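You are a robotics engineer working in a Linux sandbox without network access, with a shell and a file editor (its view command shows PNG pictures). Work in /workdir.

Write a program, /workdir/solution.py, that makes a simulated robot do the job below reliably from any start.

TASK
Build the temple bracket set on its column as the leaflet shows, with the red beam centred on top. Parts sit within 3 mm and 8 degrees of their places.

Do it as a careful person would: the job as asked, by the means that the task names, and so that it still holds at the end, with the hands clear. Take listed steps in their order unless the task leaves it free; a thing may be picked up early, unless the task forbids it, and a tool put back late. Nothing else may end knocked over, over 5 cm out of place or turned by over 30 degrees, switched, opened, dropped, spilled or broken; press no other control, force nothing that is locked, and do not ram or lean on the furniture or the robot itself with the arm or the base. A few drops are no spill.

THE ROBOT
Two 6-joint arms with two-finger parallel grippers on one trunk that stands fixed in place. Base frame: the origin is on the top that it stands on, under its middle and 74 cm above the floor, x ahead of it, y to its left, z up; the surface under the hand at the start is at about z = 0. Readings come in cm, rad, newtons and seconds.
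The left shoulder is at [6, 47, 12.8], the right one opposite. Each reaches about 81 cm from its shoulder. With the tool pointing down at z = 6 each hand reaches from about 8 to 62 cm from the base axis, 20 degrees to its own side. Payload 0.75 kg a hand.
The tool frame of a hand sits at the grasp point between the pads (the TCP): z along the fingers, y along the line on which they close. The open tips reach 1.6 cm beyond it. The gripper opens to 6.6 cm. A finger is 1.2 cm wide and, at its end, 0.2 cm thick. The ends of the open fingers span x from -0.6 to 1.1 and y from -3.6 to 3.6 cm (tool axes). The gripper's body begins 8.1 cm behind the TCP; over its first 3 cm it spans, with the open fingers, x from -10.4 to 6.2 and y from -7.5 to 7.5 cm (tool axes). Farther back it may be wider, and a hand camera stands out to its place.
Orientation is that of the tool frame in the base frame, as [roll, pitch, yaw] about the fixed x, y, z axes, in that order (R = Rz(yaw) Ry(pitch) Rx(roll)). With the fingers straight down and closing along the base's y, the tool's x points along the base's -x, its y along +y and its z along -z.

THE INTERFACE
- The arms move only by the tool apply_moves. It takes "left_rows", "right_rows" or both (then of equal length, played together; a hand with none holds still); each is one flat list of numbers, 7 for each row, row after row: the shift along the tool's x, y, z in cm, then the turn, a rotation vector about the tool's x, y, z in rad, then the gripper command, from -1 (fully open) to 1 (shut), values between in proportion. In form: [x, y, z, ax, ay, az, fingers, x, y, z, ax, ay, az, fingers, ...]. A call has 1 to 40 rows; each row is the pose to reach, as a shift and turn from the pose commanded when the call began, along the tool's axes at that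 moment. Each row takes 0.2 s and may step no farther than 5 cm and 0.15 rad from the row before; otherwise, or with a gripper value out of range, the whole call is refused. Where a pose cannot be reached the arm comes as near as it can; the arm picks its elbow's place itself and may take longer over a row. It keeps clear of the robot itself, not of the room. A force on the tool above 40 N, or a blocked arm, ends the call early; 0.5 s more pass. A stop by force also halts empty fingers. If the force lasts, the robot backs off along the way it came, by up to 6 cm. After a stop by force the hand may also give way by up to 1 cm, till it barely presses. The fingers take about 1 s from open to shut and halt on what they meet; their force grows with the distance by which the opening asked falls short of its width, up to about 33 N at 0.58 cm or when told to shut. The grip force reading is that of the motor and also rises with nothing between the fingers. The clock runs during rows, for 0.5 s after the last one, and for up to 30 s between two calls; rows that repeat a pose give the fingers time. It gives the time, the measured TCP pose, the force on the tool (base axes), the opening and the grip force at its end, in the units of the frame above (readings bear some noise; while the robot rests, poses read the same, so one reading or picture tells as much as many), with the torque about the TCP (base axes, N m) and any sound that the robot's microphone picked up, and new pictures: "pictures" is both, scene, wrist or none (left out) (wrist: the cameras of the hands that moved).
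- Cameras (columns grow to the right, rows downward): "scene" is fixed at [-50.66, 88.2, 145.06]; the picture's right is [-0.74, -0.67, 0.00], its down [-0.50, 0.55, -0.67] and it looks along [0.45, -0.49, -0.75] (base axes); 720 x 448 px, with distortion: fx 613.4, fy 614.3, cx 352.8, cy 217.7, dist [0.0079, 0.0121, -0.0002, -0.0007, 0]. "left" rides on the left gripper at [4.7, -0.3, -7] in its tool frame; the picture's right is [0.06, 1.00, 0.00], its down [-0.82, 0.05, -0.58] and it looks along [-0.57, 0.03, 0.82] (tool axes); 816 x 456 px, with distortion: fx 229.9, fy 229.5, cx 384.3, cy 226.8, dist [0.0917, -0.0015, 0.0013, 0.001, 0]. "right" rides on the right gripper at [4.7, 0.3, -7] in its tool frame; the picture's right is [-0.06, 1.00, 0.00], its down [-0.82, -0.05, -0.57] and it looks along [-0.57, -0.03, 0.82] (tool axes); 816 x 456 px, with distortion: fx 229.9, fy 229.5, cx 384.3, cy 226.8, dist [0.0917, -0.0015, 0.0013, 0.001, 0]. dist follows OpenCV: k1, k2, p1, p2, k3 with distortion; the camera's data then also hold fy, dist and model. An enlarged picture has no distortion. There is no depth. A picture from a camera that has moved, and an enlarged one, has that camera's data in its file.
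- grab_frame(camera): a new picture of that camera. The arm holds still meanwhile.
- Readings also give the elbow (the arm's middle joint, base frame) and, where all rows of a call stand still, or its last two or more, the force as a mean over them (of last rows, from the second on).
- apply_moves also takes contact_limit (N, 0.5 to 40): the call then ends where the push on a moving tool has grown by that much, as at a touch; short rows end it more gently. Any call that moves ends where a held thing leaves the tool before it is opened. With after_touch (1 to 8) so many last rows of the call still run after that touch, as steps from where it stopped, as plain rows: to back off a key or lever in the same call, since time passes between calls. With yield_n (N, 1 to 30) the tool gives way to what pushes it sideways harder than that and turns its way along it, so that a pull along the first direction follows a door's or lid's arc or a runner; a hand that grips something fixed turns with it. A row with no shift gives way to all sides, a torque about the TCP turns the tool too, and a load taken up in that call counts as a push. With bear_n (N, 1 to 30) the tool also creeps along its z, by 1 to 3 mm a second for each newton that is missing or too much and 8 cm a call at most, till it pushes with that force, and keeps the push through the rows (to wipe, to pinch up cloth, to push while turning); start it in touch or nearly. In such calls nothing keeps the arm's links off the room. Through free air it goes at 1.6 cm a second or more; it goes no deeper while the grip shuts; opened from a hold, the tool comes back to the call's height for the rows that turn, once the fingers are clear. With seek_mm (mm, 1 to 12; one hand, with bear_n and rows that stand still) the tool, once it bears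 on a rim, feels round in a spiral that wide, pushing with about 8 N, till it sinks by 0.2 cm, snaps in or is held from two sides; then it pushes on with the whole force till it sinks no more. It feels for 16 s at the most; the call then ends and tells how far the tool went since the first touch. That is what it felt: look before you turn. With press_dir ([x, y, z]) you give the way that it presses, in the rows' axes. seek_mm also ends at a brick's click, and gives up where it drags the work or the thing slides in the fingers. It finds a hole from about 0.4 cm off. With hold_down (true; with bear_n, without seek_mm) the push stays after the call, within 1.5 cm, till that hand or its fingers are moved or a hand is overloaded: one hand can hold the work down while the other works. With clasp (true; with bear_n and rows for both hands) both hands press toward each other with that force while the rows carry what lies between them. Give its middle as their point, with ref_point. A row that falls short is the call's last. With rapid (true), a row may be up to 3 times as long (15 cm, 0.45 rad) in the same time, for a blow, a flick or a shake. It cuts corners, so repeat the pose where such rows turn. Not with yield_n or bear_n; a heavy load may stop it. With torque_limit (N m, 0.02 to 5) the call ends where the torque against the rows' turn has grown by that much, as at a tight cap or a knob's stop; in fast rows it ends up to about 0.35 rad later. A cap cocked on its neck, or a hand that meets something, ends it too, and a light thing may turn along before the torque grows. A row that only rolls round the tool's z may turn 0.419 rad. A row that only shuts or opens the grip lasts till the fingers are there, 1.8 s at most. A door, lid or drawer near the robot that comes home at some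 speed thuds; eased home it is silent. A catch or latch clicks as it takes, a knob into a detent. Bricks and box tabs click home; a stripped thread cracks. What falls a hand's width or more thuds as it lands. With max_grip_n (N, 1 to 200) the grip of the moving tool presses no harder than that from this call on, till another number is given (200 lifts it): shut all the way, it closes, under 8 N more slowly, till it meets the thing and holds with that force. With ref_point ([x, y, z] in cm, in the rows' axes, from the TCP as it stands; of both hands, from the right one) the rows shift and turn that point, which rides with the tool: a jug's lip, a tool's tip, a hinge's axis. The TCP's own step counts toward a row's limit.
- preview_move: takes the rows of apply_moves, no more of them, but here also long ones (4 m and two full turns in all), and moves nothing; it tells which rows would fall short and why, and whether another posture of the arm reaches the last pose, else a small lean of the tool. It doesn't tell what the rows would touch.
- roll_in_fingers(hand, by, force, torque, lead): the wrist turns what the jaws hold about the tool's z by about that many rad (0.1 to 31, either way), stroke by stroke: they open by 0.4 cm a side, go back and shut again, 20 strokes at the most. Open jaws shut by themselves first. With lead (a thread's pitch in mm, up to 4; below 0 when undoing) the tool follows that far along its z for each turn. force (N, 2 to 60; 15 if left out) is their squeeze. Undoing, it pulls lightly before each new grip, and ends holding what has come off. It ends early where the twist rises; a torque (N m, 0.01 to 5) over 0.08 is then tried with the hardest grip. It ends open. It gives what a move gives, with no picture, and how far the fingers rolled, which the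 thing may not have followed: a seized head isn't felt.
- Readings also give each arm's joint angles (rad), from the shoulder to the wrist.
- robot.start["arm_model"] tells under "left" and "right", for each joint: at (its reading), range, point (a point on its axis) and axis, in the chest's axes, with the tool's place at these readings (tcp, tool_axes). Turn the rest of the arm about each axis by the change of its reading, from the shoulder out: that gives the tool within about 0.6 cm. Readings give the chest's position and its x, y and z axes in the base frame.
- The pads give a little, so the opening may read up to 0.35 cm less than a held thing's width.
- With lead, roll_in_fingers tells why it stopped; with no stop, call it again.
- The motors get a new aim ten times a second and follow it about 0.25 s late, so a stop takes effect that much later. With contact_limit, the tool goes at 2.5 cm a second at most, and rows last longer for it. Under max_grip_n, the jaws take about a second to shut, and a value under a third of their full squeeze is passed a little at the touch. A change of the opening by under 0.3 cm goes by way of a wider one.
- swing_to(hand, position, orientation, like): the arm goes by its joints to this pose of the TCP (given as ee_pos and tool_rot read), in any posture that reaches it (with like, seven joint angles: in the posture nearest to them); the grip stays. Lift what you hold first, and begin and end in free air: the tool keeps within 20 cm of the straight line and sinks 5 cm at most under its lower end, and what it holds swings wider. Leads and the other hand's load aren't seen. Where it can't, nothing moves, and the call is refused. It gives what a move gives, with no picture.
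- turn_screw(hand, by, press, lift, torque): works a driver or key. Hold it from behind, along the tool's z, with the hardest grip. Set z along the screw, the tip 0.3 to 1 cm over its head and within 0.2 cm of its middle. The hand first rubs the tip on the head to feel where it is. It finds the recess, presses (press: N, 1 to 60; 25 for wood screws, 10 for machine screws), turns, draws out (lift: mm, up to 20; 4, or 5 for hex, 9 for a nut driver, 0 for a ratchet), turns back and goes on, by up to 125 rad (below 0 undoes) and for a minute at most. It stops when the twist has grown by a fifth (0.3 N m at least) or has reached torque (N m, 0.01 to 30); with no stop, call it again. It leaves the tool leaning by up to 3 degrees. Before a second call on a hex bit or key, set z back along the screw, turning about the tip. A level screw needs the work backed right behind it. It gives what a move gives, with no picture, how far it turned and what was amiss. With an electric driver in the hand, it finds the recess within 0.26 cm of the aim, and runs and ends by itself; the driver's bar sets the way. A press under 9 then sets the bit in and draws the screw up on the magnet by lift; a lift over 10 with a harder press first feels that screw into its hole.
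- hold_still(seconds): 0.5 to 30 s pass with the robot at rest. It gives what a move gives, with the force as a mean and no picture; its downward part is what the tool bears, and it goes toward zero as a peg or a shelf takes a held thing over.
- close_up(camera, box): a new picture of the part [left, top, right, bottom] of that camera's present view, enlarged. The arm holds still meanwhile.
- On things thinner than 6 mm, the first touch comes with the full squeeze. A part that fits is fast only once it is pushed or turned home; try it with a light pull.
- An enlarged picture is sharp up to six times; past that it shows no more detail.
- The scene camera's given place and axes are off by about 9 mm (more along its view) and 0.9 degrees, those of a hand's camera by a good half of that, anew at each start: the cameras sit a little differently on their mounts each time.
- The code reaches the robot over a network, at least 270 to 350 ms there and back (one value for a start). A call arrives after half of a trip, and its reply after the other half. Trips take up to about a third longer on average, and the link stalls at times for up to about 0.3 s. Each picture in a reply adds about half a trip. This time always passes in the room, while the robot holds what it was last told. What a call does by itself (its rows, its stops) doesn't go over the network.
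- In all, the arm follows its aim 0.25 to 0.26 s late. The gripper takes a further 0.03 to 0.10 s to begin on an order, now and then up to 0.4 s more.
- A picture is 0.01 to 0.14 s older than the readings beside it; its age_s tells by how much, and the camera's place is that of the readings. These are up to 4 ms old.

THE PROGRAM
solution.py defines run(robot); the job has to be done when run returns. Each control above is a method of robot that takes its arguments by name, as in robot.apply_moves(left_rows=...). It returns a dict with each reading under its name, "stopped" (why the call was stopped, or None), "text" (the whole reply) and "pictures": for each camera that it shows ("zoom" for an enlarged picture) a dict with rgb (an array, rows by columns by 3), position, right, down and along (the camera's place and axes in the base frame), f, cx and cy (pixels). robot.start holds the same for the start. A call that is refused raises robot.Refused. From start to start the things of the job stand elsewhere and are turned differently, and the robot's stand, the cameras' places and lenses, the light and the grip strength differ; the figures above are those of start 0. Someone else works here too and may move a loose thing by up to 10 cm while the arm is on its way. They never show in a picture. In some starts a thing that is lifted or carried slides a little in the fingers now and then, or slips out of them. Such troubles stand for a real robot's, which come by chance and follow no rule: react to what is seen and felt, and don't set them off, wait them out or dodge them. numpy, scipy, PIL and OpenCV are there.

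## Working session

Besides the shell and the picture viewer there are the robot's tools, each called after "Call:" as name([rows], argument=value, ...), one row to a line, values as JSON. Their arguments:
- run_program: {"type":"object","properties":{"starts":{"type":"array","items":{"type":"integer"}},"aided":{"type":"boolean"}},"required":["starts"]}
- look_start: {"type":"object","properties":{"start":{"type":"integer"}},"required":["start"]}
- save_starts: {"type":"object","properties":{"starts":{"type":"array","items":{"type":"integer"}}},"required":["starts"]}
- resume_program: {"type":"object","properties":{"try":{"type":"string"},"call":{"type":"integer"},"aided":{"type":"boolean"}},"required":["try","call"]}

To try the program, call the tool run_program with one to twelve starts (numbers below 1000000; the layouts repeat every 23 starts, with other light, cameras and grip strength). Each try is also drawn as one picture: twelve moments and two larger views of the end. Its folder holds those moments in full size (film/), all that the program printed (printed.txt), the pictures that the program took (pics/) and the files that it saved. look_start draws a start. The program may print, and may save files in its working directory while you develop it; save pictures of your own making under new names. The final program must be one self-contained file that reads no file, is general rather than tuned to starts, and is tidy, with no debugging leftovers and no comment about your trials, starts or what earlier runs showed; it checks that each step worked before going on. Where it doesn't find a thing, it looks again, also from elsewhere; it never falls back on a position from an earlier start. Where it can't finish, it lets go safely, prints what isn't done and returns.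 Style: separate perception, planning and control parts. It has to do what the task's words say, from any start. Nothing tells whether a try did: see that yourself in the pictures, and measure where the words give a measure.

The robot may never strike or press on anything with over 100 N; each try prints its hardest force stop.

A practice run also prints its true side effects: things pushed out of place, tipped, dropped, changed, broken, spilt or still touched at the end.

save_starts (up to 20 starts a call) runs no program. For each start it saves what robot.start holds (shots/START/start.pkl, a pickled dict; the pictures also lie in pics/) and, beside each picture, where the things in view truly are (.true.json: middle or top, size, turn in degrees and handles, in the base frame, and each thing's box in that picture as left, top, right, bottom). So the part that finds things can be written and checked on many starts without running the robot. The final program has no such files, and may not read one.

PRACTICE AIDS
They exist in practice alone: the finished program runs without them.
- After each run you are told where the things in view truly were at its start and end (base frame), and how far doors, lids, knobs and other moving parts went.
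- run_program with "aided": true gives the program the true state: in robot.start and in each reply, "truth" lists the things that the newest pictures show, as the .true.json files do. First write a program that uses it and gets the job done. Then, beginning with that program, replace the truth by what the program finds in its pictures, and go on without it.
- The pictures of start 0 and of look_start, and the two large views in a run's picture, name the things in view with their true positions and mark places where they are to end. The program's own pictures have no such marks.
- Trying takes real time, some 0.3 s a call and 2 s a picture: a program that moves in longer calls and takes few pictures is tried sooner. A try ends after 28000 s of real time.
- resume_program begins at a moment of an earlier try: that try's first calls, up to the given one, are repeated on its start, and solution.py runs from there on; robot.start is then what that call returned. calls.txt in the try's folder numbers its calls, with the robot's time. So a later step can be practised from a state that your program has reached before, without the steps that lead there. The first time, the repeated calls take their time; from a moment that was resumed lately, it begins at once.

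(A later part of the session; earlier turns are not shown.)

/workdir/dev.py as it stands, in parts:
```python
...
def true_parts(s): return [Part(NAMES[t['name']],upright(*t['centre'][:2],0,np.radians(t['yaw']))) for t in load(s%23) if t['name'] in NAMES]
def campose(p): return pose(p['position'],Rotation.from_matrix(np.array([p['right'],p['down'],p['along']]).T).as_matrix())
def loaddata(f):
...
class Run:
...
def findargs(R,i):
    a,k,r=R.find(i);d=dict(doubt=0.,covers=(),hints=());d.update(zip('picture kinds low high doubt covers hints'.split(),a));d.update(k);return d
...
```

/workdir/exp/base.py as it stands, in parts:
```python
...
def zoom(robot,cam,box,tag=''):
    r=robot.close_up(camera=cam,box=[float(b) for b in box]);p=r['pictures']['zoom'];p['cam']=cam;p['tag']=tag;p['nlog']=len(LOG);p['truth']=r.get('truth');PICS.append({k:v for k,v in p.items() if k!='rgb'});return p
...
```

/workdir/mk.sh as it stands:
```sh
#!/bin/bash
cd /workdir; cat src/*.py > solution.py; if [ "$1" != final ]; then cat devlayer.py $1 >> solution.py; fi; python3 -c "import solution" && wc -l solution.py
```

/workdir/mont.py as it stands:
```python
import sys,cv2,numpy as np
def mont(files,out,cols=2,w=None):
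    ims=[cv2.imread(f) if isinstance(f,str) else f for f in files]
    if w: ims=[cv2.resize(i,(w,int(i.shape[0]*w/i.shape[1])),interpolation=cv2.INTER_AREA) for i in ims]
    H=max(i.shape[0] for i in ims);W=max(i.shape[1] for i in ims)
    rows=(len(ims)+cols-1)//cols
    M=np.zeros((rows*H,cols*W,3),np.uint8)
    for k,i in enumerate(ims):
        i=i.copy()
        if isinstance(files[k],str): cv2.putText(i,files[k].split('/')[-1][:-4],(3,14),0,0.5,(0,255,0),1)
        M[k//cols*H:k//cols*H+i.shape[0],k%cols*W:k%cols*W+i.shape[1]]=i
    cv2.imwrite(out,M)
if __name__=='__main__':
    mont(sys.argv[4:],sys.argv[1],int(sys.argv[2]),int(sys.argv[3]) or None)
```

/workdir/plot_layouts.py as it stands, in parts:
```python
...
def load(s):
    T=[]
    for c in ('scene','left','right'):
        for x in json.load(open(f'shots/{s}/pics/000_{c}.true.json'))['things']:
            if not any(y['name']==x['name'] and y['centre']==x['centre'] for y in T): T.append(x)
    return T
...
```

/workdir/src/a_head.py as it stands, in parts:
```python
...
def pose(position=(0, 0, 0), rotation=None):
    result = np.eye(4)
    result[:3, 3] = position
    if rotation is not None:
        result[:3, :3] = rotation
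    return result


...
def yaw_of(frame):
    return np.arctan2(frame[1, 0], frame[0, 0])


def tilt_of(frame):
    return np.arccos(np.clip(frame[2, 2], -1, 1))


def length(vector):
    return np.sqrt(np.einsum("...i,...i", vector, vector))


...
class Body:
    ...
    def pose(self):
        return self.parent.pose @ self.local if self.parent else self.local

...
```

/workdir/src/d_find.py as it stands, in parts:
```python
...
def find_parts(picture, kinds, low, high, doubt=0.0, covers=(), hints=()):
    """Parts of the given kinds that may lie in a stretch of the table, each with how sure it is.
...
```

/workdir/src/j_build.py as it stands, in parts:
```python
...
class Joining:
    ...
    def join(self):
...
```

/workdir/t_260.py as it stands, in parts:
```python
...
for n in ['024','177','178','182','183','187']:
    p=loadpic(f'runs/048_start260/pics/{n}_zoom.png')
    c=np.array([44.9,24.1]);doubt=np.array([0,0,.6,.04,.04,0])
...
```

```bash
cd /workdir && cp solution.py bak/final_048.py && ./mk.sh && cat devlayer.py | head -120
```

```text
2661 solution.py


# ---------------- dev layer (never in the final program) ----------------
import pickle, time, traceback, io, os
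_L=open('log.txt','w');_S={'t':0,'n':0,'fits':[],'calls':0,'pics':[],'B':None}
def _log(*a): _L.write('%6.1f c%d '%(_S['t'],_S['calls'])+' '.join(map(str,a))+'\n');_L.flush()
def _v(v): return '['+' '.join('%.2f'%x for x in v[:3])+'|'+' '.join('%.1f'%np.degrees(x) for x in v[3:])+']'
def _nm(b): return ''.join(w[0] for w in b.kind.name.split()) if hasattr(b,'kind') else 'x'
_SH={id(o):(n,) for n,o in list(globals().items()) if isinstance(o,(Shape,Kind)) or (isinstance(o,type) and o.__module__==Body.__module__)}
_SH.update({id(k.shape):('KINDS',i) for i,k in enumerate(KINDS)});_SH.update({id(v):('FINGERS',k) for k,v in FINGERS.items()})
class _P(pickle.Pickler):
    def persistent_id(s,o):
        if id(o) in _SH: return _SH[id(o)]
        if isinstance(o,np.ndarray) and o.size>100000: return ('rgb',)
        if isinstance(o,_Robot): return ('robot',)
def _dump(o):
    b=io.BytesIO();_P(b).dump(o);return b.getvalue()
class _Robot:
    def __init__(s,r): s.r=r;s.start=r.start;s.Refused=r.Refused
    def __getattr__(s,n):
        def f(**k):
            try: r=getattr(s.r,n)(**k)
            except s.Refused as e: _log('REFUSED',n,e);raise
            if 'out of reach' in r['text'] and n!='preview_move': _log('ANCHOR')
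            _S['calls']+=1;_S['t']=r.get('t',_S['t'])
            if r.get('stopped') or 'ound' in r['text']: _log('REPLY',r.get('stopped'),[l for l in r['text'].split('\n') if 'ound' in l])
            if r.get('truth'): _S['truth']=r['truth']
            return r
        return f
def _wrap(owner,name,after=None,before=None):
    f=owner[name] if isinstance(owner,dict) else getattr(owner,name)
    def g(*a,**k):
        if before: before(*a,**k)
        r=f(*a,**k)
        if after: after(r,*a,**k)
        return r
    owner.__setitem__(name,g) if isinstance(owner,dict) else setattr(owner,name,g)
def _pic(r,robot,name,*a): r.number=_S['n'];r.name=name;_S['n']+=1
_wrap(globals(),'enlarged',_pic)
def _bf0(*a,**k): _S['pre']=_dump((a,k));_S['t0']=time.process_time()
def _bf1(r,*a,**k):
    _log(' fit%d'%len(_S['fits']),'p',*[p.number for p in a[0]],' '.join('%s %d:%.2f'%(_nm(b),m.samples,m.border) for b,m in r.items() if m.samples or b is a[1][-1]),'%.1fs'%(time.process_time()-_S['t0']))
    _S['fits'].append((_S['pre'],_dump((a,k))))
_wrap(globals(),'best_fit',_bf1,_bf0)
def _fp(r,*a,**k):
    _log(' find%d'%len(_S['pics']),'p',a[0].number,'; '.join('%s %.2f (%.1f %.1f %.0f t%.0f)'%(_nm(p),s,*p.pose[:2,3],np.degrees(yaw_of(p.pose)),np.degrees(tilt_of(p.pose))) for p in distinct(r,.55) for s in [r[p]]));_S['pics'].append(_dump((a,k,r)))
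_wrap(globals(),'find_parts',_fp)
def _ss(r,s,arm,part,*a,**k):
    st=s.steps_left()[0];seat=seat_of(st,s.seated)
    o=min((offset_from(part.pose,f) for f in alike_poses(part.kind,seat)),key=lambda o:abs(o[5]))
    _log('   off',_v(o),'err',_v(arm.error),*(('slip',_v(difference(part.local,part.expected))) if arm.held else ()))
_wrap(Bench,'sight_structure',_ss)
_wrap(Bench,'sight',lambda r,s,arm,part,*a:_log('   sight',r,'tool',_v(offset_from(arm.tool.pose,part.pose@_S['move'].tool)),'err',_v(arm.error)))
_wrap(Bench,'measure_wall',lambda r,s:_log('room',[b.pose[:2,3].round(1).tolist() for b in s.room[:3]],len(s.room)))
def _tk(s,m):
    _S['move']=m;g=m.grasp.tool
    _log('TAKE',m.arm.side,_nm(m.part),m.part.pose[:3,3].round(1),'tilt %.0f'%np.degrees(tilt_of(m.part.pose)),'cost %.1f lean %.0f roll %.0f at'%(m.cost,np.degrees(np.arcsin(g[2,0])),np.degrees(length(difference(m.tool,g)[3:]))),carry(g,PAD).round(1),'spot',None if m.spot is None else m.spot[:2,3])
_wrap(Builder,'take',lambda r,s,m:_log('  opening',m.arm.opening),_tk)
_wrap(Builder,'insert',None,lambda s,arm,step,*a:_log('INSERT',STEPS.index(step),arm.side))
_wrap(Builder,'set_down',None,lambda s,arm,*a:_log('SETDOWN',arm.side))
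_wrap(Builder,'inspect',lambda r,s,arm,step:_log('INSPECT',STEPS.index(step),True,_v(offset_from(s.bench.seated[STEPS.index(step)].pose,s.bench.built[0].pose@step.place))))
_wrap(Joining,'line_up',None,lambda s,l,p:_log('LINEUP %.2f'%l,p))
_wrap(Builder,'hand_over',None,lambda s,arm,*a:_log('HANDOVER',arm.side))
_wrap(Joining,'dips_past',lambda r,s,l:_log('DIP %.2f'%l,r))
_wrap(Lapping,'slide_to_cheek',lambda r,s:_log('SLID',_v(s.offset())))
_wrap(Builder,'advance',None,lambda s,*a:_S.setdefault('states',{}).__setitem__(_S['calls'],_dump(s)))
_wrap(Arm,'turn_joints',lambda r,s,t:_S.setdefault('moves',[]).append(dict(c=_S['calls'],side=s.side,before=_S['jb'],after=s.joints,cmd=joints_for(s.side,s.command),turn=t,way=np.sign(t),slack=s.slack.copy(),held=_nm(s.held))),lambda s,t:_S.__setitem__('jb',s.joints))
_wrap(Bench,'sight_structure',None,lambda s,*a:_S.setdefault('sights',[]).append((_S['calls'],_S['n'],_dump((s,a)))))
_wrap(Arm,'confirm',lambda r,s:_S.setdefault('seen',[]).append(dict(c=_S['calls'],side=s.side,joints=s.joints,err=s.error,held=bool(s.held))))
_wrap(Setback,'__init__',None,lambda s,*a:_log('SETBACK',*a))
_run=run
def run(robot):
    try: _run(_Robot(robot))
    except Exception: _log(traceback.format_exc());print(traceback.format_exc()[-200:])
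    finally:
        _log('END cpu %.0f'%time.process_time());pickle.dump({k:_S.get(k) for k in('fits','pics','states','moves','seen','sights')},open('dev.pkl','wb'))
def _fa(r,*a):
    _log('ASKEW%d'%len(_S['pics']),'p',a[0][0].number,_nm(Part(a[1],np.eye(4))),'; '.join('%.2f %s t%.0f'%(s,p.middle.round(1),np.degrees(tilt_of(p.pose))) for p,s in r.items()));_S['pics'].append(_dump((a,{},r)))
_wrap(globals(),'find_askew',_fa)
_wrap(Builder,'look_at',None,lambda s,p,*a:_log('LOOK',p.round(1),[_nm(Part(k,np.eye(4))) for k in s.bench.missing()]))
_att=Builder.attempt
def _attempt(s,action,*a):
    def g():
        try: action(*a)
        except ValueError: _log('SETBACK BUG',traceback.format_exc());raise
    return _att(s,g)
Builder.attempt=_attempt
_wrap(Bench,'in_doubt',lambda r,s:_log('REVIEW',r))
_wrap(Bench,'is_gone',lambda r,s,arm,p:_log('RECHECK',_nm(p),r))
_wrap(Bench,'find_structure',lambda r,s:_log('FINDSTRUCT',s.built[0].pose[:2,3].round(1)))
```

Call:
run_program(starts=[260,268])

```text
start 260: the program ran to its end; ended at 864 s after 709 calls; force stops 0; side effects: none; picture: runs/049_start260/film.png
truly, at the start (base frame, cm): stone-footed column middle [42.7, -20.9, 4.5], turned -177.0 degrees; large bearing block middle [40.7, 7.0, 1.8], turned 117.0 degrees; short reddish arm middle [20.9, 4.7, 1.6], turned 100.0 degrees; short black arm middle [44.9, 24.1, 1.6], turned -63.0 degrees; long reddish arm middle [30.2, -2.7, 1.6], turned 76.0 degrees; long black arm middle [12.9, 6.2, 1.6], turned 75.0 degrees; small bearing block middle [37.8, -1.7, 1.2], turned 134.0 degrees; small bearing block middle [20.3, -30.0, 1.2], turned -10.0 degrees; small bearing block middle [31.2, -50.6, 1.2], turned -5.0 degrees; small bearing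 block middle [38.0, -48.9, 1.2], turned 132.0 degrees; small bearing block middle [41.5, -35.3, 1.2], turned 65.0 degrees; small bearing block middle [21.7, -24.0, 1.2], turned -50.0 degrees; small bearing block middle [22.0, -41.1, 1.2], turned -11.0 degrees; eave beam middle [48.7, -47.2, 1.2], turned 93.0 degrees; arch panel middle [39.8, 48.6, 6.5], turned 0.0 degrees; lattice panel middle [39.8, 44.2, 6.5], turned 0.0 degrees
truly, at the end (base frame, cm): stone-footed column middle [42.7, -20.9, 4.5], turned -177.0 degrees; large bearing block middle [42.7, -20.9, 9.6], turned 93.0 degrees; short reddish arm middle [42.6, -20.9, 11.4], turned 3.0 degrees; short black arm middle [42.7, -20.9, 11.4], turned 93.0 degrees; long reddish arm middle [42.7, -20.9, 15.3], turned 3.0 degrees; long black arm middle [42.8, -20.9, 15.3], turned 93.0 degrees; small bearing block middle [42.9, -26.2, 13.6], turned 93.0 degrees; small bearing block middle [42.8, -20.9, 17.4], turned -177.0 degrees; small bearing block middle [51.7, -20.5, 17.4], turned 3.0 degrees; small bearing block middle [33.8, -21.3, 17.4], turned 3.0 degrees; small bearing block middle [42.5, -15.6, 13.6], turned 93.0 degrees; small bearing block middle [47.9, -20.7, 13.5], turned -177.0 degrees; small bearing block middle [37.4, -21.2, 13.5], turned -177.0 degrees; eave beam middle [42.7, -20.9, 18.8], turned 3.0 degrees; arch panel middle [39.8, 48.6, 6.5], turned 0.0 degrees; lattice panel middle [39.8, 44.2, 6.5], turned 0.0 degrees

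start 268: the program ran to its end; ended at 991 s after 828 calls; force stops 0; side effects: none; picture: runs/049_start268/film.png
truly, at the start (base frame, cm): stone-footed column middle [34.6, -6.8, 4.5], turned -66.0 degrees; large bearing block middle [19.4, 10.1, 1.8], turned -50.0 degrees; short reddish arm middle [16.0, 21.4, 1.6], turned 135.0 degrees; short black arm middle [35.3, 27.7, 1.6], turned -108.0 degrees; long reddish arm middle [42.8, 15.1, 1.6], turned -95.0 degrees; long black arm middle [48.7, 19.8, 1.6], turned 96.0 degrees; small bearing block middle [16.9, -13.4, 1.2], turned 76.0 degrees; small bearing block middle [15.3, -37.5, 1.2], turned -151.0 degrees; small bearing block middle [29.9, -44.7, 1.2], turned 146.0 degrees; small bearing block middle [18.2, -22.0, 1.2], turned -58.0 degrees; small bearing block middle [30.2, -39.1, 1.2], turned -9.0 degrees; small bearing block middle [35.9, -23.1, 1.2], turned 109.0 degrees; small bearing block middle [45.3, -20.1, 1.2], turned 34.0 degrees; eave beam middle [47.8, -36.9, 1.2], turned -99.0 degrees; leaflet middle [63.4, -6.7, 13.3], turned -90.0 degrees; leaf halo middle [39.8, 40.2, 6.6], turned 0.0 degrees
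truly, at the end (base frame, cm): stone-footed column middle [34.6, -6.8, 4.5], turned -66.0 degrees; large bearing block middle [34.6, -6.8, 9.6], turned 24.0 degrees; short reddish arm middle [34.6, -6.8, 11.4], turned 115.0 degrees; short black arm middle [34.6, -6.8, 11.4], turned 24.0 degrees; long reddish arm middle [34.7, -6.8, 15.3], turned -65.0 degrees; long black arm middle [34.7, -6.8, 15.3], turned 25.0 degrees; small bearing block middle [32.4, -2.0, 13.5], turned 114.0 degrees; small bearing block middle [38.4, -15.0, 17.4], turned 114.0 degrees; small bearing block middle [34.7, -6.8, 17.4], turned 114.0 degrees; small bearing block middle [36.8, -11.6, 13.5], turned -65.0 degrees; small bearing block middle [30.9, 1.3, 17.4], turned -66.0 degrees; small bearing block middle [29.8, -9.0, 13.6], turned -156.0 degrees; small bearing block middle [39.4, -4.7, 13.6], turned 24.0 degrees; eave beam middle [34.6, -6.9, 18.8], turned -66.0 degrees; plain panel middle [39.8, 44.7, 6.5], turned 0.0 degrees; lattice panel middle [39.8, 49.2, 6.5], turned 0.0 degrees
Setback: the left arm was stopped: stopped in row 11 (left hand): the held thing left the tool; the commanded pose is now the measured one
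```

```bash
cd /workdir; sed -n '1,/INSERT 3/p' runs/049_start260/log.txt | grep -v " fit[0-9]\|   off\|LINEUP\|DIP" | cut -c1-330; cat src/g_plan.py
```

```text
   4.2 c6  find0 p 3 sb 0.94 (30.6 -46.5 -5 t0); sb 0.94 (21.6 -37.4 -11 t0); sb 0.83 (37.2 -44.8 131 t0); rb 0.76 (47.6 -43.4 93 t0)
   4.2 c7  find1 p 4 c 0.96 (41.7 -17.6 4 t0); sb 0.95 (21.6 -37.4 168 t0); sb 0.90 (19.9 -26.6 169 t0); sb 0.87 (30.6 -46.5 -5 t0); sb 0.86 (37.2 -44.8 132 t0); sb 0.86 (21.1 -20.7 129 t0); sb 0.83 (40.5 -31.6 65 t0); rb 0.75 (47.7 -43.4 93 t0)
   4.2 c8  find2 p 5 sb 0.97 (40.5 -31.6 67 t0); sb 0.95 (19.9 -26.6 168 t0); c 0.94 (41.7 -17.6 3 t0); sb 0.90 (21.1 -20.7 129 t0); lra 0.74 (29.5 0.2 77 t0); sra 0.58 (20.2 7.5 101 t0)
   4.2 c9  find3 p 6 lra 0.77 (29.5 0.2 76 t0); sba 0.75 (43.8 26.3 117 t0); sra 0.58 (20.2 7.4 102 t0)
   4.2 c9 LOOK [ 41.7 -17.6   4.5] ['lba', 'lb', 'sra', 'sb']
  26.8 c11  find4 p 7 c 0.95 (42.5 -22.5 1 t0); lra 0.88 (30.5 -4.1 74 t0); sb 0.85 (38.1 -3.4 133 t0)
  26.8 c12 room [[54.7, -17.2], [74.2, -3.7], [45.0, -63.1]] 3
  26.8 c12 LOOK [21.2  3.8  2.6] ['lba', 'lb', 'sra']
  36.6 c15  find5 p 9 lra 0.93 (31.4 -2.8 78 t0); sra 0.93 (21.6 4.5 102 t0); lba 0.92 (13.4 5.6 77 t0)
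  36.6 c15 LOOK [37.3 35.2  2.8] ['lb']
  41.8 c17  find6 p 10 sba 0.90 (44.8 24.2 118 t0); sb 0.65 (42.8 43.2 91 t0)
  41.8 c17 LOOK [41.   5.6  2.8] ['lb']
  50.8 c19  find7 p 11 lb 0.93 (40.5 5.8 28 t0); lra 0.88 (30.1 -4.0 77 t0); sb 0.78 (37.8 -2.9 135 t0); sba 0.72 (44.6 23.2 118 t0)
  50.8 c19 TAKE right lb [40.7  6.4 -0. ] tilt 0 cost 0.6 lean -30 roll 0 at [0.  0.  1.6] spot None
  60.3 c22  find8 p 12 lb 0.99 (41.2 6.6 27 t0)
  64.6 c25    sight True tool [-1.69 -0.12 -2.67|0.3 -0.4 -0.4] err [-0.40 -0.03 -0.22|1.6 -0.1 2.5]
  69.5 c30    sight True tool [-0.04 -0.03 -0.17|0.2 0.4 -0.0] err [-0.41 -0.06 -0.08|1.6 -0.0 2.5]
  77.2 c35   opening 5.62
  77.2 c35 INSERT 1 right
 102.8 c63 INSPECT 1 True [-0.00 -0.00 0.00|-0.0 -0.0 0.0]
 102.8 c64 REVIEW []
 102.8 c64 TAKE right sra [20.9  4.  -0. ] tilt 0 cost 0.0 lean 0 roll 0 at [-4.   0.   1.7] spot None
 108.1 c66  find9 p 30 lra 0.85 (30.8 -3.8 77 t0); sra 0.85 (21.1 3.7 102 t0)
 114.7 c69    sight True tool [-0.19 0.16 -2.78|-0.0 0.6 0.2] err [-0.43 0.14 -0.36|2.4 0.5 1.4]
 119.5 c74    sight True tool [0.06 0.04 -0.06|0.4 0.4 -0.0] err [-0.45 0.16 -0.34|2.5 0.2 1.3]
 127.0 c79   opening 1.75
 127.0 c80 REVIEW []
 127.0 c80 INSERT 2 right
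 163.1 c104 INSPECT 2 True [-0.02 0.06 -0.01|0.0 0.0 -0.2]
 163.1 c105 REVIEW []
 163.1 c105 TAKE left sba [44.9 23.7  0. ] tilt 0 cost 3.3 lean 0 roll 0 at [-2.1  0.   2.2] spot [20.5 -2.5]
 173.8 c108  find10 p 49 sba 0.87 (44.7 23.6 117 t0)
 178.4 c111    sight True tool [-0.00 0.41 -3.47|-0.8 -0.8 -0.5] err [-0.13 -0.20 -0.23|-1.2 1.3 -1.2]
 183.3 c116    sight True tool [0.03 -0.03 -0.18|0.3 -0.4 -0.3] err [-0.11 -0.21 -0.12|-1.4 0.7 -1.0]
 190.8 c121   opening 1.71
 190.8 c122 REVIEW []
 190.8 c122 SETDOWN left
 202.9 c130 REVIEW []
 202.9 c130 TAKE right sba [20.4 -2.5  0. ] tilt 0 cost 0.3 lean 0 roll 0 at [4.  0.  1.7] spot None
 211.2 c133  find11 p 55 sb 1.00 (38.1 -2.4 134 t0); sba 0.84 (20.8 -2.4 75 t0); lba 0.77 (13.1 5.6 74 t0); lra 0.57 (30.4 -3.4 75 t0)
 216.6 c136    sight True tool [0.02 -0.19 -2.73|0.2 0.4 0.3] err [-0.51 -0.05 -0.47|2.5 0.2 1.4]
 221.5 c141    sight True tool [0.05 -0.11 -0.07|-0.1 0.1 0.2] err [-0.59 -0.03 -0.34|2.8 0.2 1.4]
 228.8 c146   opening 1.75
 228.8 c147 REVIEW []
 228.8 c147 INSERT 3 right
# ======================================================================
# Planning: clearance and paths
# ======================================================================

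TABLE = Body(block((-50, 150), (-200, 200), (-20, 0)))
MAST = Body(Shape([Solid(round_taper([(5.5, 0), (5, 6)])),
                   Solid([(x - 0.26 * (z - 6), y, z) for x, y, z in round_taper([(3.5, 6), (3, 60)])]),
                   Solid(cuboid((-17, -8), (-5, 5), (64, 71)) + cuboid((-16, -11), (-2, 2), [58]))]))
BASE_SHAPE = Shape([Solid(round_taper([(10.5, 0), (10.5, 1.5)])), Solid(round_taper([(7, 0), (7, 8), (5.5, 16)]))])
BERTH_SHAPE = Shape([Solid(round_taper([(13, 0), (13, 5)])), Solid(round_taper([(10.5, 6), (5.5, 15)]))])
BASES = [Body(BASE_SHAPE, pose(SHOULDER[side] * (1, 1, 0))) for side in SIDES]
BERTHS = [Body(BERTH_SHAPE, base.pose) for base in BASES]  # within these the robot may refuse to go
HAND_SHAPE = Shape([Solid(cuboid(*box)) for box in HAND_BOXES])
LINK_SHAPE = block((-3.2, 3.2), (-4.2, 4.2), (-2, 33))


def grid(box, spacing):
    return cuboid(*(np.linspace(low, high, int((high - low) / spacing) + 2) for low, high in box))


HAND_POINTS = np.array([point for box in HAND_BOXES for point in grid(box, 3.2)])


def finger_points(opening):
    sections = [(1.6, -0.3, 0.8, 0.2), (0.7, -0.55, 0.9, 0.55), (-0.2, -0.87, 1.07, 0.97),
                (-1.5, -1.4, 1.4, 1.55), (-3, -2.1, 2.1, 2.1), (-5, -2.9, 2.9, 2.3)]
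    return np.array([(x, side * (opening / 2 + y), z) for z, back, front, outer in sections
                     for x in (back, front) for y in (0, outer) for side in (-1, 1)])


def link_bodies(side, joints):
    """The upper arm and the forearm."""
    waist = rot_z(joints[0])
    return [Body(LINK_SHAPE, pose(SHOULDER[side], waist @ rot_y(joints[1] + BEND))),
            Body(LINK_SHAPE, pose(links(side, [joints])[0][0], waist @ rot_y(joints[1] + joints[2])))]


def carry_all(frames, points):
    frames = np.asarray(frames)
    return points @ frames[:, :3, :3].transpose(0, 2, 1) + frames[:, None, :3, 3]


def clearance(points, obstacles, limit=4.0):
    flat = points.reshape(-1, 3)
    result = np.full(len(flat), limit)
    extent = cuboid(*((axis.min(), axis.max()) for axis in flat.T))
    for body in obstacles:
        into_body = inverse(body.pose)
        corners = carry(into_body, extent)
        if (corners.min(0) < body.shape.high + limit).all() and (corners.max(0) > body.shape.low - limit).all():
            result = np.minimum(result, body.shape.distance(carry(into_body, flat), limit))
    return result.reshape(points.shape[:-1])


def arm_clearance(side, joints, spots, obstacles):
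    """For rows of joint angles: the clearance of spots on the hand, then of the forearm and the upper arm."""
    elbows, wrists, _ = links(side, joints)
    upper = (elbows - SHOULDER[side])[:, None] / UPPER_ARM
    from_shoulder = spots - SHOULDER[side]
    beside = from_shoulder - upper * np.clip((from_shoulder * upper).sum(-1, keepdims=True), 0, UPPER_ARM)
    forearm = elbows[:, None] + np.linspace(0, 1, 7)[:, None] * (wrists - elbows)[:, None]
    bends = SHOULDER[side] + Rotation.from_euler("ZY", np.asarray(joints)[:, :2]).apply(UPPER_ARM * UP)
    return np.c_[np.minimum(clearance(spots, obstacles), length(beside) - 2.5),
                 clearance(forearm, obstacles, 8.0).min(1) - 4, clearance(bends, obstacles, 10.0) - 6]


def densify(path, step):
    """Joint angles along a path, no more than the step apart."""
    return np.concatenate([path[:1]] + [np.linspace(start, end, int(np.abs(end - start).max() / step) + 2)[1:]
                                        for start, end in zip(path, path[1:])])


def detour(side, start, goal, share, boldness):
    """A random posture above the way from start to goal."""
    shares = np.clip(share + RANDOM.normal(0, 0.5 * boldness * RANDOM.random(), 6), -0.2, 1.2)
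    joints = start + shares * (goal - start)
    tool = shifted(tool_at(side, joints), [*RANDOM.normal(0, 4 * boldness, 2), RANDOM.uniform(0, 22)])
    outward = rot_z(joints[0])[:, 0]
    for _ in range(30):
        tool = shifted(tool, -outward * (stretch(side, tool) > 57.5))
    return np.clip(np.r_[joints_for(side, tool)[:5], joints[5]], LOWEST, HIGHEST)


def find_path(arm, goal, obstacles):
    """Joint angles that lead to the goal well clear of everything, or None."""
    start, error, points = arm.joints, arm.error, arm.outline_points()
    marks = np.r_[points, [-HAND * UP] * 2]  # the wrist stands for the two links

    def spots_and_gaps(joints):
        spots = carry_all([moved(reading, error) for reading in links(arm.side, joints)[2]], marks)
        return spots, arm_clearance(arm.side, joints, spots[:, :-2], obstacles)

    ends, end_gaps = spots_and_gaps([start, goal])

    def shortfall(joints):
        spots, gaps = spots_and_gaps(joints)
        needed = np.minimum(0.75 * end_gaps, end_gaps - 0.2)[:, None] + 0.12 * length(spots - ends[:, None])
        return (np.minimum(needed.min(0), 3.5) - gaps).max()

    def effort(path):
        return length(np.diff(path, axis=0) * (1.6, 1.6, 1.2, 1, 1, 0.8)).sum()

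    least, best = 1.5, None
    for boldness in np.linspace(0.2, 2.4, 12):
        paths = [np.array([start, detour(arm.side, start, goal, 0.1, boldness),
                           detour(arm.side, start, goal, 0.9, boldness), goal]) for _ in range(24)]
        for path in sorted([np.array([start, goal])] + paths, key=effort):
            lack = shortfall(densify(path, 0.3))
            if lack < least:
                lack = shortfall(densify(path, 0.05))
            if lack <= 0:
                return path
            if lack < least:
                least, best = lack, path
    return best


# ======================================================================
# Planning: grasps, seats and places to pass a part on
# ======================================================================

PAD = np.array([0.25, 0, 1.0])  # the middle of the pads' grip, in the tool's frame
HOPELESS = 100.0


class Setback(Exception):
    """Something did not go as planned; the job goes on from what is seen then."""


@dataclass(eq=False)
class Grasp:
    tool: np.ndarray  # in the part's frame
    width: float
    cost: float
    builds: bool  # whether the camera sees enough of the joint to build with it

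    @property
    def opening(self):
        """How far the fingers are open on their way around the part."""
        return min(self.width + 1.4, FULL_OPENING)


def grasps_of(kind):
    """Grips are (turn of the hand, place between the pads, width, cost, fit for building)."""
    if kind is SMALL_BLOCK:
        by_one_ear = [(0, (0, aside, 2.15), 0.59, 10, False) for aside in (-1.255, 1.255)]
        grips = [(0, (0, 0, 1.6), 3.1, 0, True), (np.pi / 2, (0, 0, 1), 3.1, 4, True)] + by_one_ear
    elif kind is LARGE_BLOCK:
        grips = [(turn, (0, 0, 1.6), 5.7, 0, True) for turn in (0, np.pi / 2)]
    else:
        building = {SHORT_REDDISH: [(2.1, 2.15, 0.3), (4.0, 1.7, 0)], SHORT_BLACK: [(2.1, 2.15, 0), (4.0, 1.7, 0.3)],
                    LONG_REDDISH: [(2.3, 1.6, 0)], LONG_BLACK: [(2.5, 1.7, 0), (3.4, 1.8, 0.3)],
                    BEAM: [(2.8, 1.2, 0)]}[kind]
        grips = [(0, (along, 0, height), 1.8, cost, True) for along, height, cost in building]
        grips += [(0, (along, 0, 1.3 if kind is BEAM else 1.6), 1.8, (along / 4) ** 2, False)
                  for along in (-6.5, -4, -2.2, 4.5, 6.5) if abs(along) < kind.shape.high[0] - 2.4]
    best_lean = {LARGE_BLOCK: -0.45, SMALL_BLOCK: -0.1}.get(kind, 0)  # lets the camera see under a block
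    return [Grasp(upright(0, 0, 0, turn + flip) @ pose(place, rot_y(lean) @ DOWN) @ pose(-PAD),
                  width, cost + ((lean - best_lean) / 0.4) ** 2, builds)
            for turn, place, width, cost, builds in grips
            for flip in (0, np.pi) for lean in np.radians(np.arange(-50, 51, 10))]


def righting_grasps_of(kind):
    """Grips on a part that has fallen over. A block is taken with the hand leaning toward its top,
    so that leaning the other way rights it. A long part is taken by whichever faces stand upright."""
    if kind.material == WOOD:
        height, width = 1.6 if kind is LARGE_BLOCK else 1.15, 2 * kind.shape.high[1]
        return [Grasp(upright(0, 0, height, turn) @ pose(rotation=rot_y(lean) @ DOWN) @ pose(-PAD),
                      width, 15 * abs(lean), False)
                for turn in np.arange(4) * np.pi / 2 for lean in np.radians(np.arange(-175, 181, 5))]
    height = min(kind.shape.high[2], ARM_HEIGHT)
    return [Grasp(upright(0, 0, height / 2, flip) @ pose((along, 0, 0), rot_x(roll) @ rot_y(lean) @ DOWN)
                  @ pose(-PAD - (0, 0, 0.1)), height if roll else 1.8, (lean / 0.4) ** 2, False)
            for flip in (0, np.pi) for along in (-2.8, 2.8) for roll in (-np.pi / 2, 0, np.pi / 2)
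            for lean in np.radians(np.arange(-40, 41, 10))]


GRASPS = {kind: grasps_of(kind) for kind in KINDS if kind is not COLUMN}
RIGHTING_GRASPS = {kind: righting_grasps_of(kind) for kind in GRASPS}


def grasps_at(kind, frame):
    return (RIGHTING_GRASPS if fallen(frame) else GRASPS)[kind]


def way_out(tool, rise):
    """The poses through which a hand leaves a part: up along the pads' faces, then back."""
    upward = UP - tool[2, 1] * tool[:3, 1]
    raised = shifted(tool, rise * upward)
    return raised, shifted(raised @ pose((0, 0, -5)), upward)


def pose_costs(arm, tools, openings, obstacles, rise):
    """How awkward each tool pose is, with the way out of it."""
    readings = [moved(tool, -error) for tool, error in zip(tools, arm.errors_at(tools))]
    spans = np.array([stretch(arm.side, shifted(reading, rise * UP)) for reading in readings])
    costs = HOPELESS + np.maximum(spans - 56, 0)
    possible = (spans < 59.6) & (np.array(tools)[:, 2, 2] < -0.5)
    for opening in set(openings):
        chosen = np.flatnonzero(possible & (np.array(openings) == opening))
        if not chosen.size:
            continue
        truly, as_read = ([frame for index in chosen for frame in (poses[index], *way_out(poses[index], rise))]
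                          for poses in (tools, readings))
        joints = np.array([joints_for(arm.side, reading) for reading in as_read])
        room = np.minimum(joints - LOWEST, HIGHEST - joints).reshape(len(chosen), -1).min(1)
        points = np.r_[finger_points(opening), HAND_POINTS]
        doubt = np.minimum(0.1 + 0.075 * np.r_[length(points - (0, 0, 1.6)), HAND, HAND], 1)
        gaps = arm_clearance(arm.side, joints, carry_all(truly, points), obstacles) / doubt
        gap = gaps.reshape(len(chosen), -1).min(1)
        berth = clearance(carry_all(readings, points)[chosen], BERTHS).min(1)
        costs[chosen] = (4 * ramp(spans[chosen], 56, 59.6) ** 2 + 5 * ramp(room, 0.15, 0) ** 2
                         + 12 * ramp(gap, 3, 0) ** 3 + 12 * ramp(berth, 1, -2) + 20 * ramp(room, 0, -0.3)
                         + HOPELESS * ((room < 0) | (gap < 0) | (berth < -2)))
    return costs


def pick_options(arm, kind, frame, obstacles, rolls=(0,)):
    """For each grasp: the cost of taking the part with it, and the tool's pose for that.

    Beside a wall the hand may come in rolled; the part then mostly rights itself between the pads.
    """
    grasps = grasps_at(kind, frame)
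    tools = [frame @ grasp.tool @ pose(PAD, rot_x(roll)) @ pose(-PAD) for roll in rolls for grasp in grasps]
    openings = [grasp.opening - 0.2 for grasp in grasps] * len(rolls)
    costs = pose_costs(arm, tools, openings, obstacles, 2.5).reshape(len(rolls), -1)
    costs += 14 * np.abs(rolls)[:, None] + [grasp.cost for grasp in grasps]
    return costs.min(0), [tools[roll * len(grasps) + index] for index, roll in enumerate(costs.argmin(0))]


def place_costs(arm, kind, frame, grasps, obstacles, rise):
    """Costs of setting a part down, for each of the alike poses and each grasp."""
    tools = [target @ grasp.tool for target in alike_poses(kind, frame) for grasp in grasps]
    openings = [grasp.width + 0.6 for grasp in grasps] * (len(tools) // len(grasps))
    return pose_costs(arm, tools, openings, obstacles, rise).reshape(-1, len(grasps))


def hand_end(grasp):
    """Toward which end of a long part the hand holds it: 1 or -1."""
    return np.sign(carry(grasp.tool, PAD)[0])


def lap_course(end, height):
    """A black arm's pose over its seat on the way in: shifted and tilted toward the end in the hand."""
    along = np.interp(height, (0.4, 0.95, 1.0, 2.3), (0, -0.06, 0.22, 0.43))
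    return pose((end * along, 0, height), rot_y(0.12 * end * ramp(height, 0.3, 1.0)))


def building_costs(arm, step, seat, grasps, obstacles, headroom):
    """Costs of building a part in, for each of the alike poses and each grasp."""
    costs = place_costs(arm, step.kind, seat, grasps, obstacles, step.entry + headroom)
    if step.kind.material == BLACK:
        entering = [replace(grasp, tool=lap_course(hand_end(grasp), step.entry) @ grasp.tool) for grasp in grasps]
        costs = np.maximum(costs, place_costs(arm, step.kind, seat, entering, obstacles, headroom))
    return costs


def viewpoint(arms, point, obstacles, covers):
    """An arm, and a pose from which its camera sees a point past the covers."""
    options = []
    spots = point + np.array(cuboid((-1.5, 1.5), (-1.5, 1.5), [0.5]))
    for arm in arms:
        heading = np.arctan2(*(point - SHOULDER[arm.side])[1::-1])
        whims = RANDOM.normal(size=(500, 4)) * np.linspace(0, 1.6, 500)[:, None]
        tools = [pose(point, rot_z(heading) @ rot([0.3 * aside, 0.5 * outward, 0]) @ rot_z(spin) @ DOWN)
                 @ pose((2, 0, min(4 * nearer - 17, -9))) for aside, outward, spin, nearer in whims]
        costs = (whims ** 2).sum(1) + pose_costs(arm, tools, [FULL_OPENING] * len(tools), obstacles, 0)
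        costs += 50 * ramp(clearance(carry_all(tools, arm.outline_points()), obstacles, 7.0).min(1), 7, 0) ** 2
        for index in np.argsort(costs)[:150]:
            eye = carry(tools[index], arm.camera.local[:3, 3])
            options.append((costs[index] + 20 * np.mean(cast(covers, eye, spots - eye)[0] < 1), arm, tools[index]))
    return min(options, key=lambda option: option[0])


def seat_of(step, seated):
    """Where a step's part fits the parts built so far as they really sit."""
    def implied(number):
        return seated[number].pose @ inverse(STEPS[number].place) @ step.place

    nominal = implied(0)
    offset = offset_from(implied(step.base), nominal)
    if step.kind is SMALL_BLOCK:
        return moved(nominal, np.r_[nominal[:3, :3] @ offset[:3], 0, 0, offset[5]])
    if step.across:
        along = np.array([(inverse(step.place) @ STEPS[number].place)[0, 3] for number in step.across])
        aside = np.array([offset_from(seated[number].pose, nominal)[1] for number in step.across])
        offset[1] = aside.mean()
        offset[5] = (along @ aside + offset[5]) / (along @ along + 1)
    if step.along:
        offset[0] = np.mean([offset_from(seated[number].pose, nominal)[0] for number in step.along])
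    return nominal @ upright(*offset[:3], offset[5] - np.clip(offset[5], -0.003, 0.003))


@dataclass
class Move:
    """A part is taken by an arm. If there is a spot, it is to be set down there."""
    cost: float
    arm: object
    part: Part
    grasp: Grasp
    tool: np.ndarray  # in the part's frame, as the hand comes in
    spot: np.ndarray = None
    uses: int = 0  # how often the hand has tried to go on with this grip


class Planner:
    """Chooses how a part gets to its seat, given what stands where."""

    def __init__(self, arms, fixed, parts, step, seat):
        self.arms, self.fixed, self.parts, self.kind = arms, fixed, parts, step.kind
        self.centre = (seat @ inverse(step.place))[:2, 3]
        grasps = GRASPS[self.kind]
        unfit = np.array([HOPELESS * (not grasp.builds) for grasp in grasps])
        self.building = {arm: building_costs(arm, step, seat, grasps, fixed, 2).min(0) + unfit for arm in arms}

    def around(self, part):
        return self.fixed + [other for other in self.parts if other is not part]

    def plan(self, parts, whim):
        """The best move for any one of the parts. The whim stirs the costs, to try other ways."""
        parts = [part for part in parts if fallen(part.pose)] or parts
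        takings = {}
        for part, arm in itertools.product(parts, self.arms):
            costs, tools = pick_options(arm, self.kind, part.pose, self.around(part))
            if 4 < costs.min() < 1.3 * HOPELESS:
                costs, tools = pick_options(arm, self.kind, part.pose, self.around(part), (0, -0.17, 0.17, -0.34, 0.34))
            if len(parts) > 1:  # those in the way go first
                costs += 10 * ramp(length(part.pose[:2, 3] - self.centre), 10, 22)
            takings[part, arm] = costs + whim * RANDOM.random(len(costs)), tools
        best = min((self.cheapest(part, arm, *taking, self.further(arm, part.pose))
                    for (part, arm), taking in takings.items()), key=lambda move: move.cost)
        floor = min(costs.min() for costs, _ in takings.values()) + min(map(min, self.building.values()))
        if best.cost < floor + 6:
            return best
        part = min(takings, key=lambda key: takings[key][0].min())[0]
        for relay in self.relays(part, {arm: takings[part, arm] for arm in self.arms}, whim):
            best = min(best, relay, key=lambda move: move.cost)
            if best.cost < floor + 4:
                break
        return best

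    def cheapest(self, part, arm, costs, tools, further, spot=None):
        grasps, index = grasps_at(self.kind, part.pose), np.argmin(costs + further)
        while costs[index] < HOPELESS and arm.refuses(tools[index], grasps[index].opening):
            costs[index] += HOPELESS
            index = np.argmin(costs + further)
        return Move((costs + further)[index], arm, part, grasps[index], inverse(part.pose) @ tools[index], spot)

    def further(self, arm, frame):
        return 0 if fallen(frame) else self.building[arm]

    def onward(self, spot, around):
        """The cost of going on with a part that has been set down at a spot."""
        return min((pick_options(arm, self.kind, spot, around)[0] + self.further(arm, spot)).min() for arm in self.arms)

    def relays(self, part, takings, whim):
        """Moves to free spots from which the part can be built in."""
        around = self.around(part)
        givers = [arm for arm, (costs, _) in takings.items() if costs.min() < HOPELESS]
        for crowding, spot in self.free_spots(around, givers) if givers else []:
            onward = self.onward(spot, around)
            for arm in givers if onward < HOPELESS else []:
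                setting = place_costs(arm, self.kind, spot, GRASPS[self.kind], around, 4).min(0)
                yield self.cheapest(part, arm, *takings[arm],
                                    setting + onward + crowding + 3 + whim * RANDOM.random(), spot)

    def spot_for_held(self, arm):
        """Where the part in a hand is best set down, as nearly upright as the hand can lean."""
        hanging = DOWN @ arm.held.local[:3, :3]
        axis = np.cross(hanging[:, 2], UP)
        tilt = np.arctan2(length(axis), hanging[2, 2])
        righting = min(tilt, 0.7) if self.kind.material == WOOD else tilt * (not arm.holds_sideways())
        righted = resting(self.kind.shape, rot(axis * righting / (length(axis) + 1e-9)) @ hanging)
        as_held = pose(rotation=hanging)
        as_held[2, 3] = 0.5 - carry(as_held @ inverse(arm.held.local), arm.outline_points())[:, 2].min()
        around = self.around(arm.held)
        for rest in (righted, as_held):
            options = [(crowding + place_costs(arm, self.kind, spot, [arm.grasp()], around, 4).min(), spot)
                       for crowding, stand in self.free_spots(around, [arm])
                       for spot in (stand @ rest, stand @ upright(0, 0, 0, np.pi) @ rest)]
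            options = sorted((option for option in options if option[0] < HOPELESS), key=lambda option: option[0])
            if options:
                return min(options[:16],
                           key=lambda option: option[0] + 0.5 * min(self.onward(option[1], around), HOPELESS))[1]
        raise Setback(f"there is no place to set the {self.kind.name} down")

    def handover(self, giver):
        """A pose in the air for a part held sideways, and the move by which the other hand takes it there."""
        part, taker = giver.held, next(arm for arm in self.arms if arm is not giver)
        frames = [upright(*RANDOM.uniform((12, -12, 7, 0), (46, 12, 30, 2 * np.pi)))
                  @ pose(rotation=rot_x(RANDOM.choice((-1, 1)) * RANDOM.uniform(0.7, 0.87))) for _ in range(1200)]
        frames = [frame for frame in frames if frame[:2, 2] @ SHOULDER[taker.side][:2] > 22]
        tools = [frame @ inverse(part.local) for frame in frames]
        costs = pose_costs(giver, tools, [FULL_OPENING] * len(tools), self.around(part), 3)
        costs += 0.1 * np.array(frames)[:, 2, 3]
        costs += HOPELESS * (clearance(carry_all(tools, giver.outline_points()), self.around(part)).min(1) < 3)
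        grasps = [grasp for grasp in GRASPS[self.kind] if not grasp.builds]
        options = []
        for index in np.argsort(costs)[:25]:
            hand = [Body(body.shape, tools[index] @ inverse(giver.tool.pose) @ body.pose)
                    for body in (giver.tool, *giver.fingers)]
            taking = pose_costs(taker, [frames[index] @ grasp.tool for grasp in grasps], [4.0] * len(grasps),
                                self.around(part) + hand, 3) + [grasp.cost for grasp in grasps]
            grasp = grasps[taking.argmin()]
            options.append((frames[index], Move(costs[index] + taking.min(), taker, part, grasp, grasp.tool)))
        return min(options, key=lambda option: option[1].cost)

    def free_spots(self, around, givers, count=30):
        """Varied poses on the table, with room around them and near to a giver and a builder."""
        shape = self.kind.shape
        spots = np.array([upright(x, y, 0, yaw) for x in np.arange(8, 54, 2.5) for y in np.arange(-45, 25, 2.5)
                          for yaw in np.arange(0, self.kind.period - 0.01, np.pi / 12)])
        footprint = np.array(grid([*zip(shape.low[:2], shape.high[:2]), (1.5, 1.5)], 2.5))[::2]
        gaps = clearance(carry_all(spots, footprint), [body for body in around if body is not TABLE]).min(1)
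        crowding = 4 * ramp(gaps, 4, 1) ** 2 + HOPELESS * (gaps < 1.2)

        def strain(arm):
            away = spots[:, :2, 3] - SHOULDER[arm.side][:2]
            lengthwise = np.abs((away * spots[:, :2, 0]).sum(1)) / length(away)
            return (np.maximum(length(away) - 47 - 6 * lengthwise, 0) / 5) ** 2 + 4 * ramp(length(away), 32, 18)

        rank = (crowding + np.min([strain(arm) for arm in givers], axis=0)
                + np.min([strain(arm) + self.building[arm].min() for arm in self.arms], axis=0))
        order = np.argsort(rank + RANDOM.random(len(rank)))[:count]
        return [(crowding[index], spots[index]) for index in order if rank[index] < HOPELESS]
```

```bash
cd /workdir && export OMP_NUM_THREADS=1 OPENBLAS_NUM_THREADS=1 && cat > t_260b.py <<'EOF'
from dev import *
R=Run('049_start260')
nm=lambda b:''.join(w[0] for w in b.kind.name.split())
show=lambda r:'; '.join('%s %.2f (%.1f %.1f %.0f t%.0f)'%(nm(p),r[p],*p.pose[:2,3],np.degrees(yaw_of(p.pose)),np.degrees(tilt_of(p.pose))) for p in sorted(r,key=r.get,reverse=True) if r[p]>.45)
for i,n in enumerate(['007','008','010','012']):
    d=findargs(R,i);d['picture'].rgb=cv2.imread(f'runs/048_start260/pics/{n}_zoom.png')[...,::-1].astype(np.float32)
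    print(n,show(find_parts(**d)))
fs=sorted(glob.glob('runs/048_start260/pics/*zoom.png'))
sel=[f for f in fs if 183<int(f.split('/')[-1][:3])<348 and json.load(open(f[:-3]+'json'))['position'][2]<60]
print(len(sel));ims=[];last=None
for f in sel:
    p=np.array(json.load(open(f[:-3]+'json'))['position'])
    if last is not None and length(p-last)<.5: continue
    last=p;im=cv2.imread(f);cv2.putText(im,f.split('/')[-1][:3]+str(p.round()),(4,30),0,1,(0,255,255),2);ims.append(im)
mont(ims,'v/a.png',6,300)
EOF
python3 t_260b.py
```

```text
007 sb 0.94 (30.6 -46.5 -5 t0); sb 0.94 (21.6 -37.4 -11 t0); sb 0.83 (37.2 -44.8 131 t0); rb 0.76 (47.6 -43.4 93 t0)
008 c 0.96 (41.7 -17.6 4 t0); sb 0.95 (21.6 -37.4 168 t0); sb 0.90 (30.6 -46.5 -5 t0); sb 0.90 (19.9 -26.6 169 t0); sb 0.86 (37.2 -44.8 132 t0); sb 0.84 (21.1 -20.7 129 t0); sb 0.83 (40.5 -31.6 65 t0); rb 0.75 (47.7 -43.4 93 t0)
010 sb 0.95 (40.5 -31.6 67 t0); c 0.94 (41.7 -17.6 3 t0); sb 0.90 (19.9 -26.6 168 t0); sb 0.84 (21.1 -20.7 129 t0); lra 0.74 (29.5 0.2 77 t0); sra 0.58 (20.2 7.5 101 t0); lra 0.52 (19.8 11.3 99 t0); lba 0.46 (12.6 8.9 75 t0); sra 0.46 (27.4 -3.8 76 t90)
012 lra 0.76 (29.5 0.2 76 t0); lba 0.67 (45.7 22.4 117 t0); sb 0.57 (27.2 37.6 3 t90); sba 0.57 (43.5 26.8 118 t0); sra 0.56 (20.2 7.4 102 t0); lra 0.51 (19.7 11.2 100 t0); lba 0.47 (12.6 8.9 75 t0); sra 0.46 (28.3 -0.3 76 t90)
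58
```

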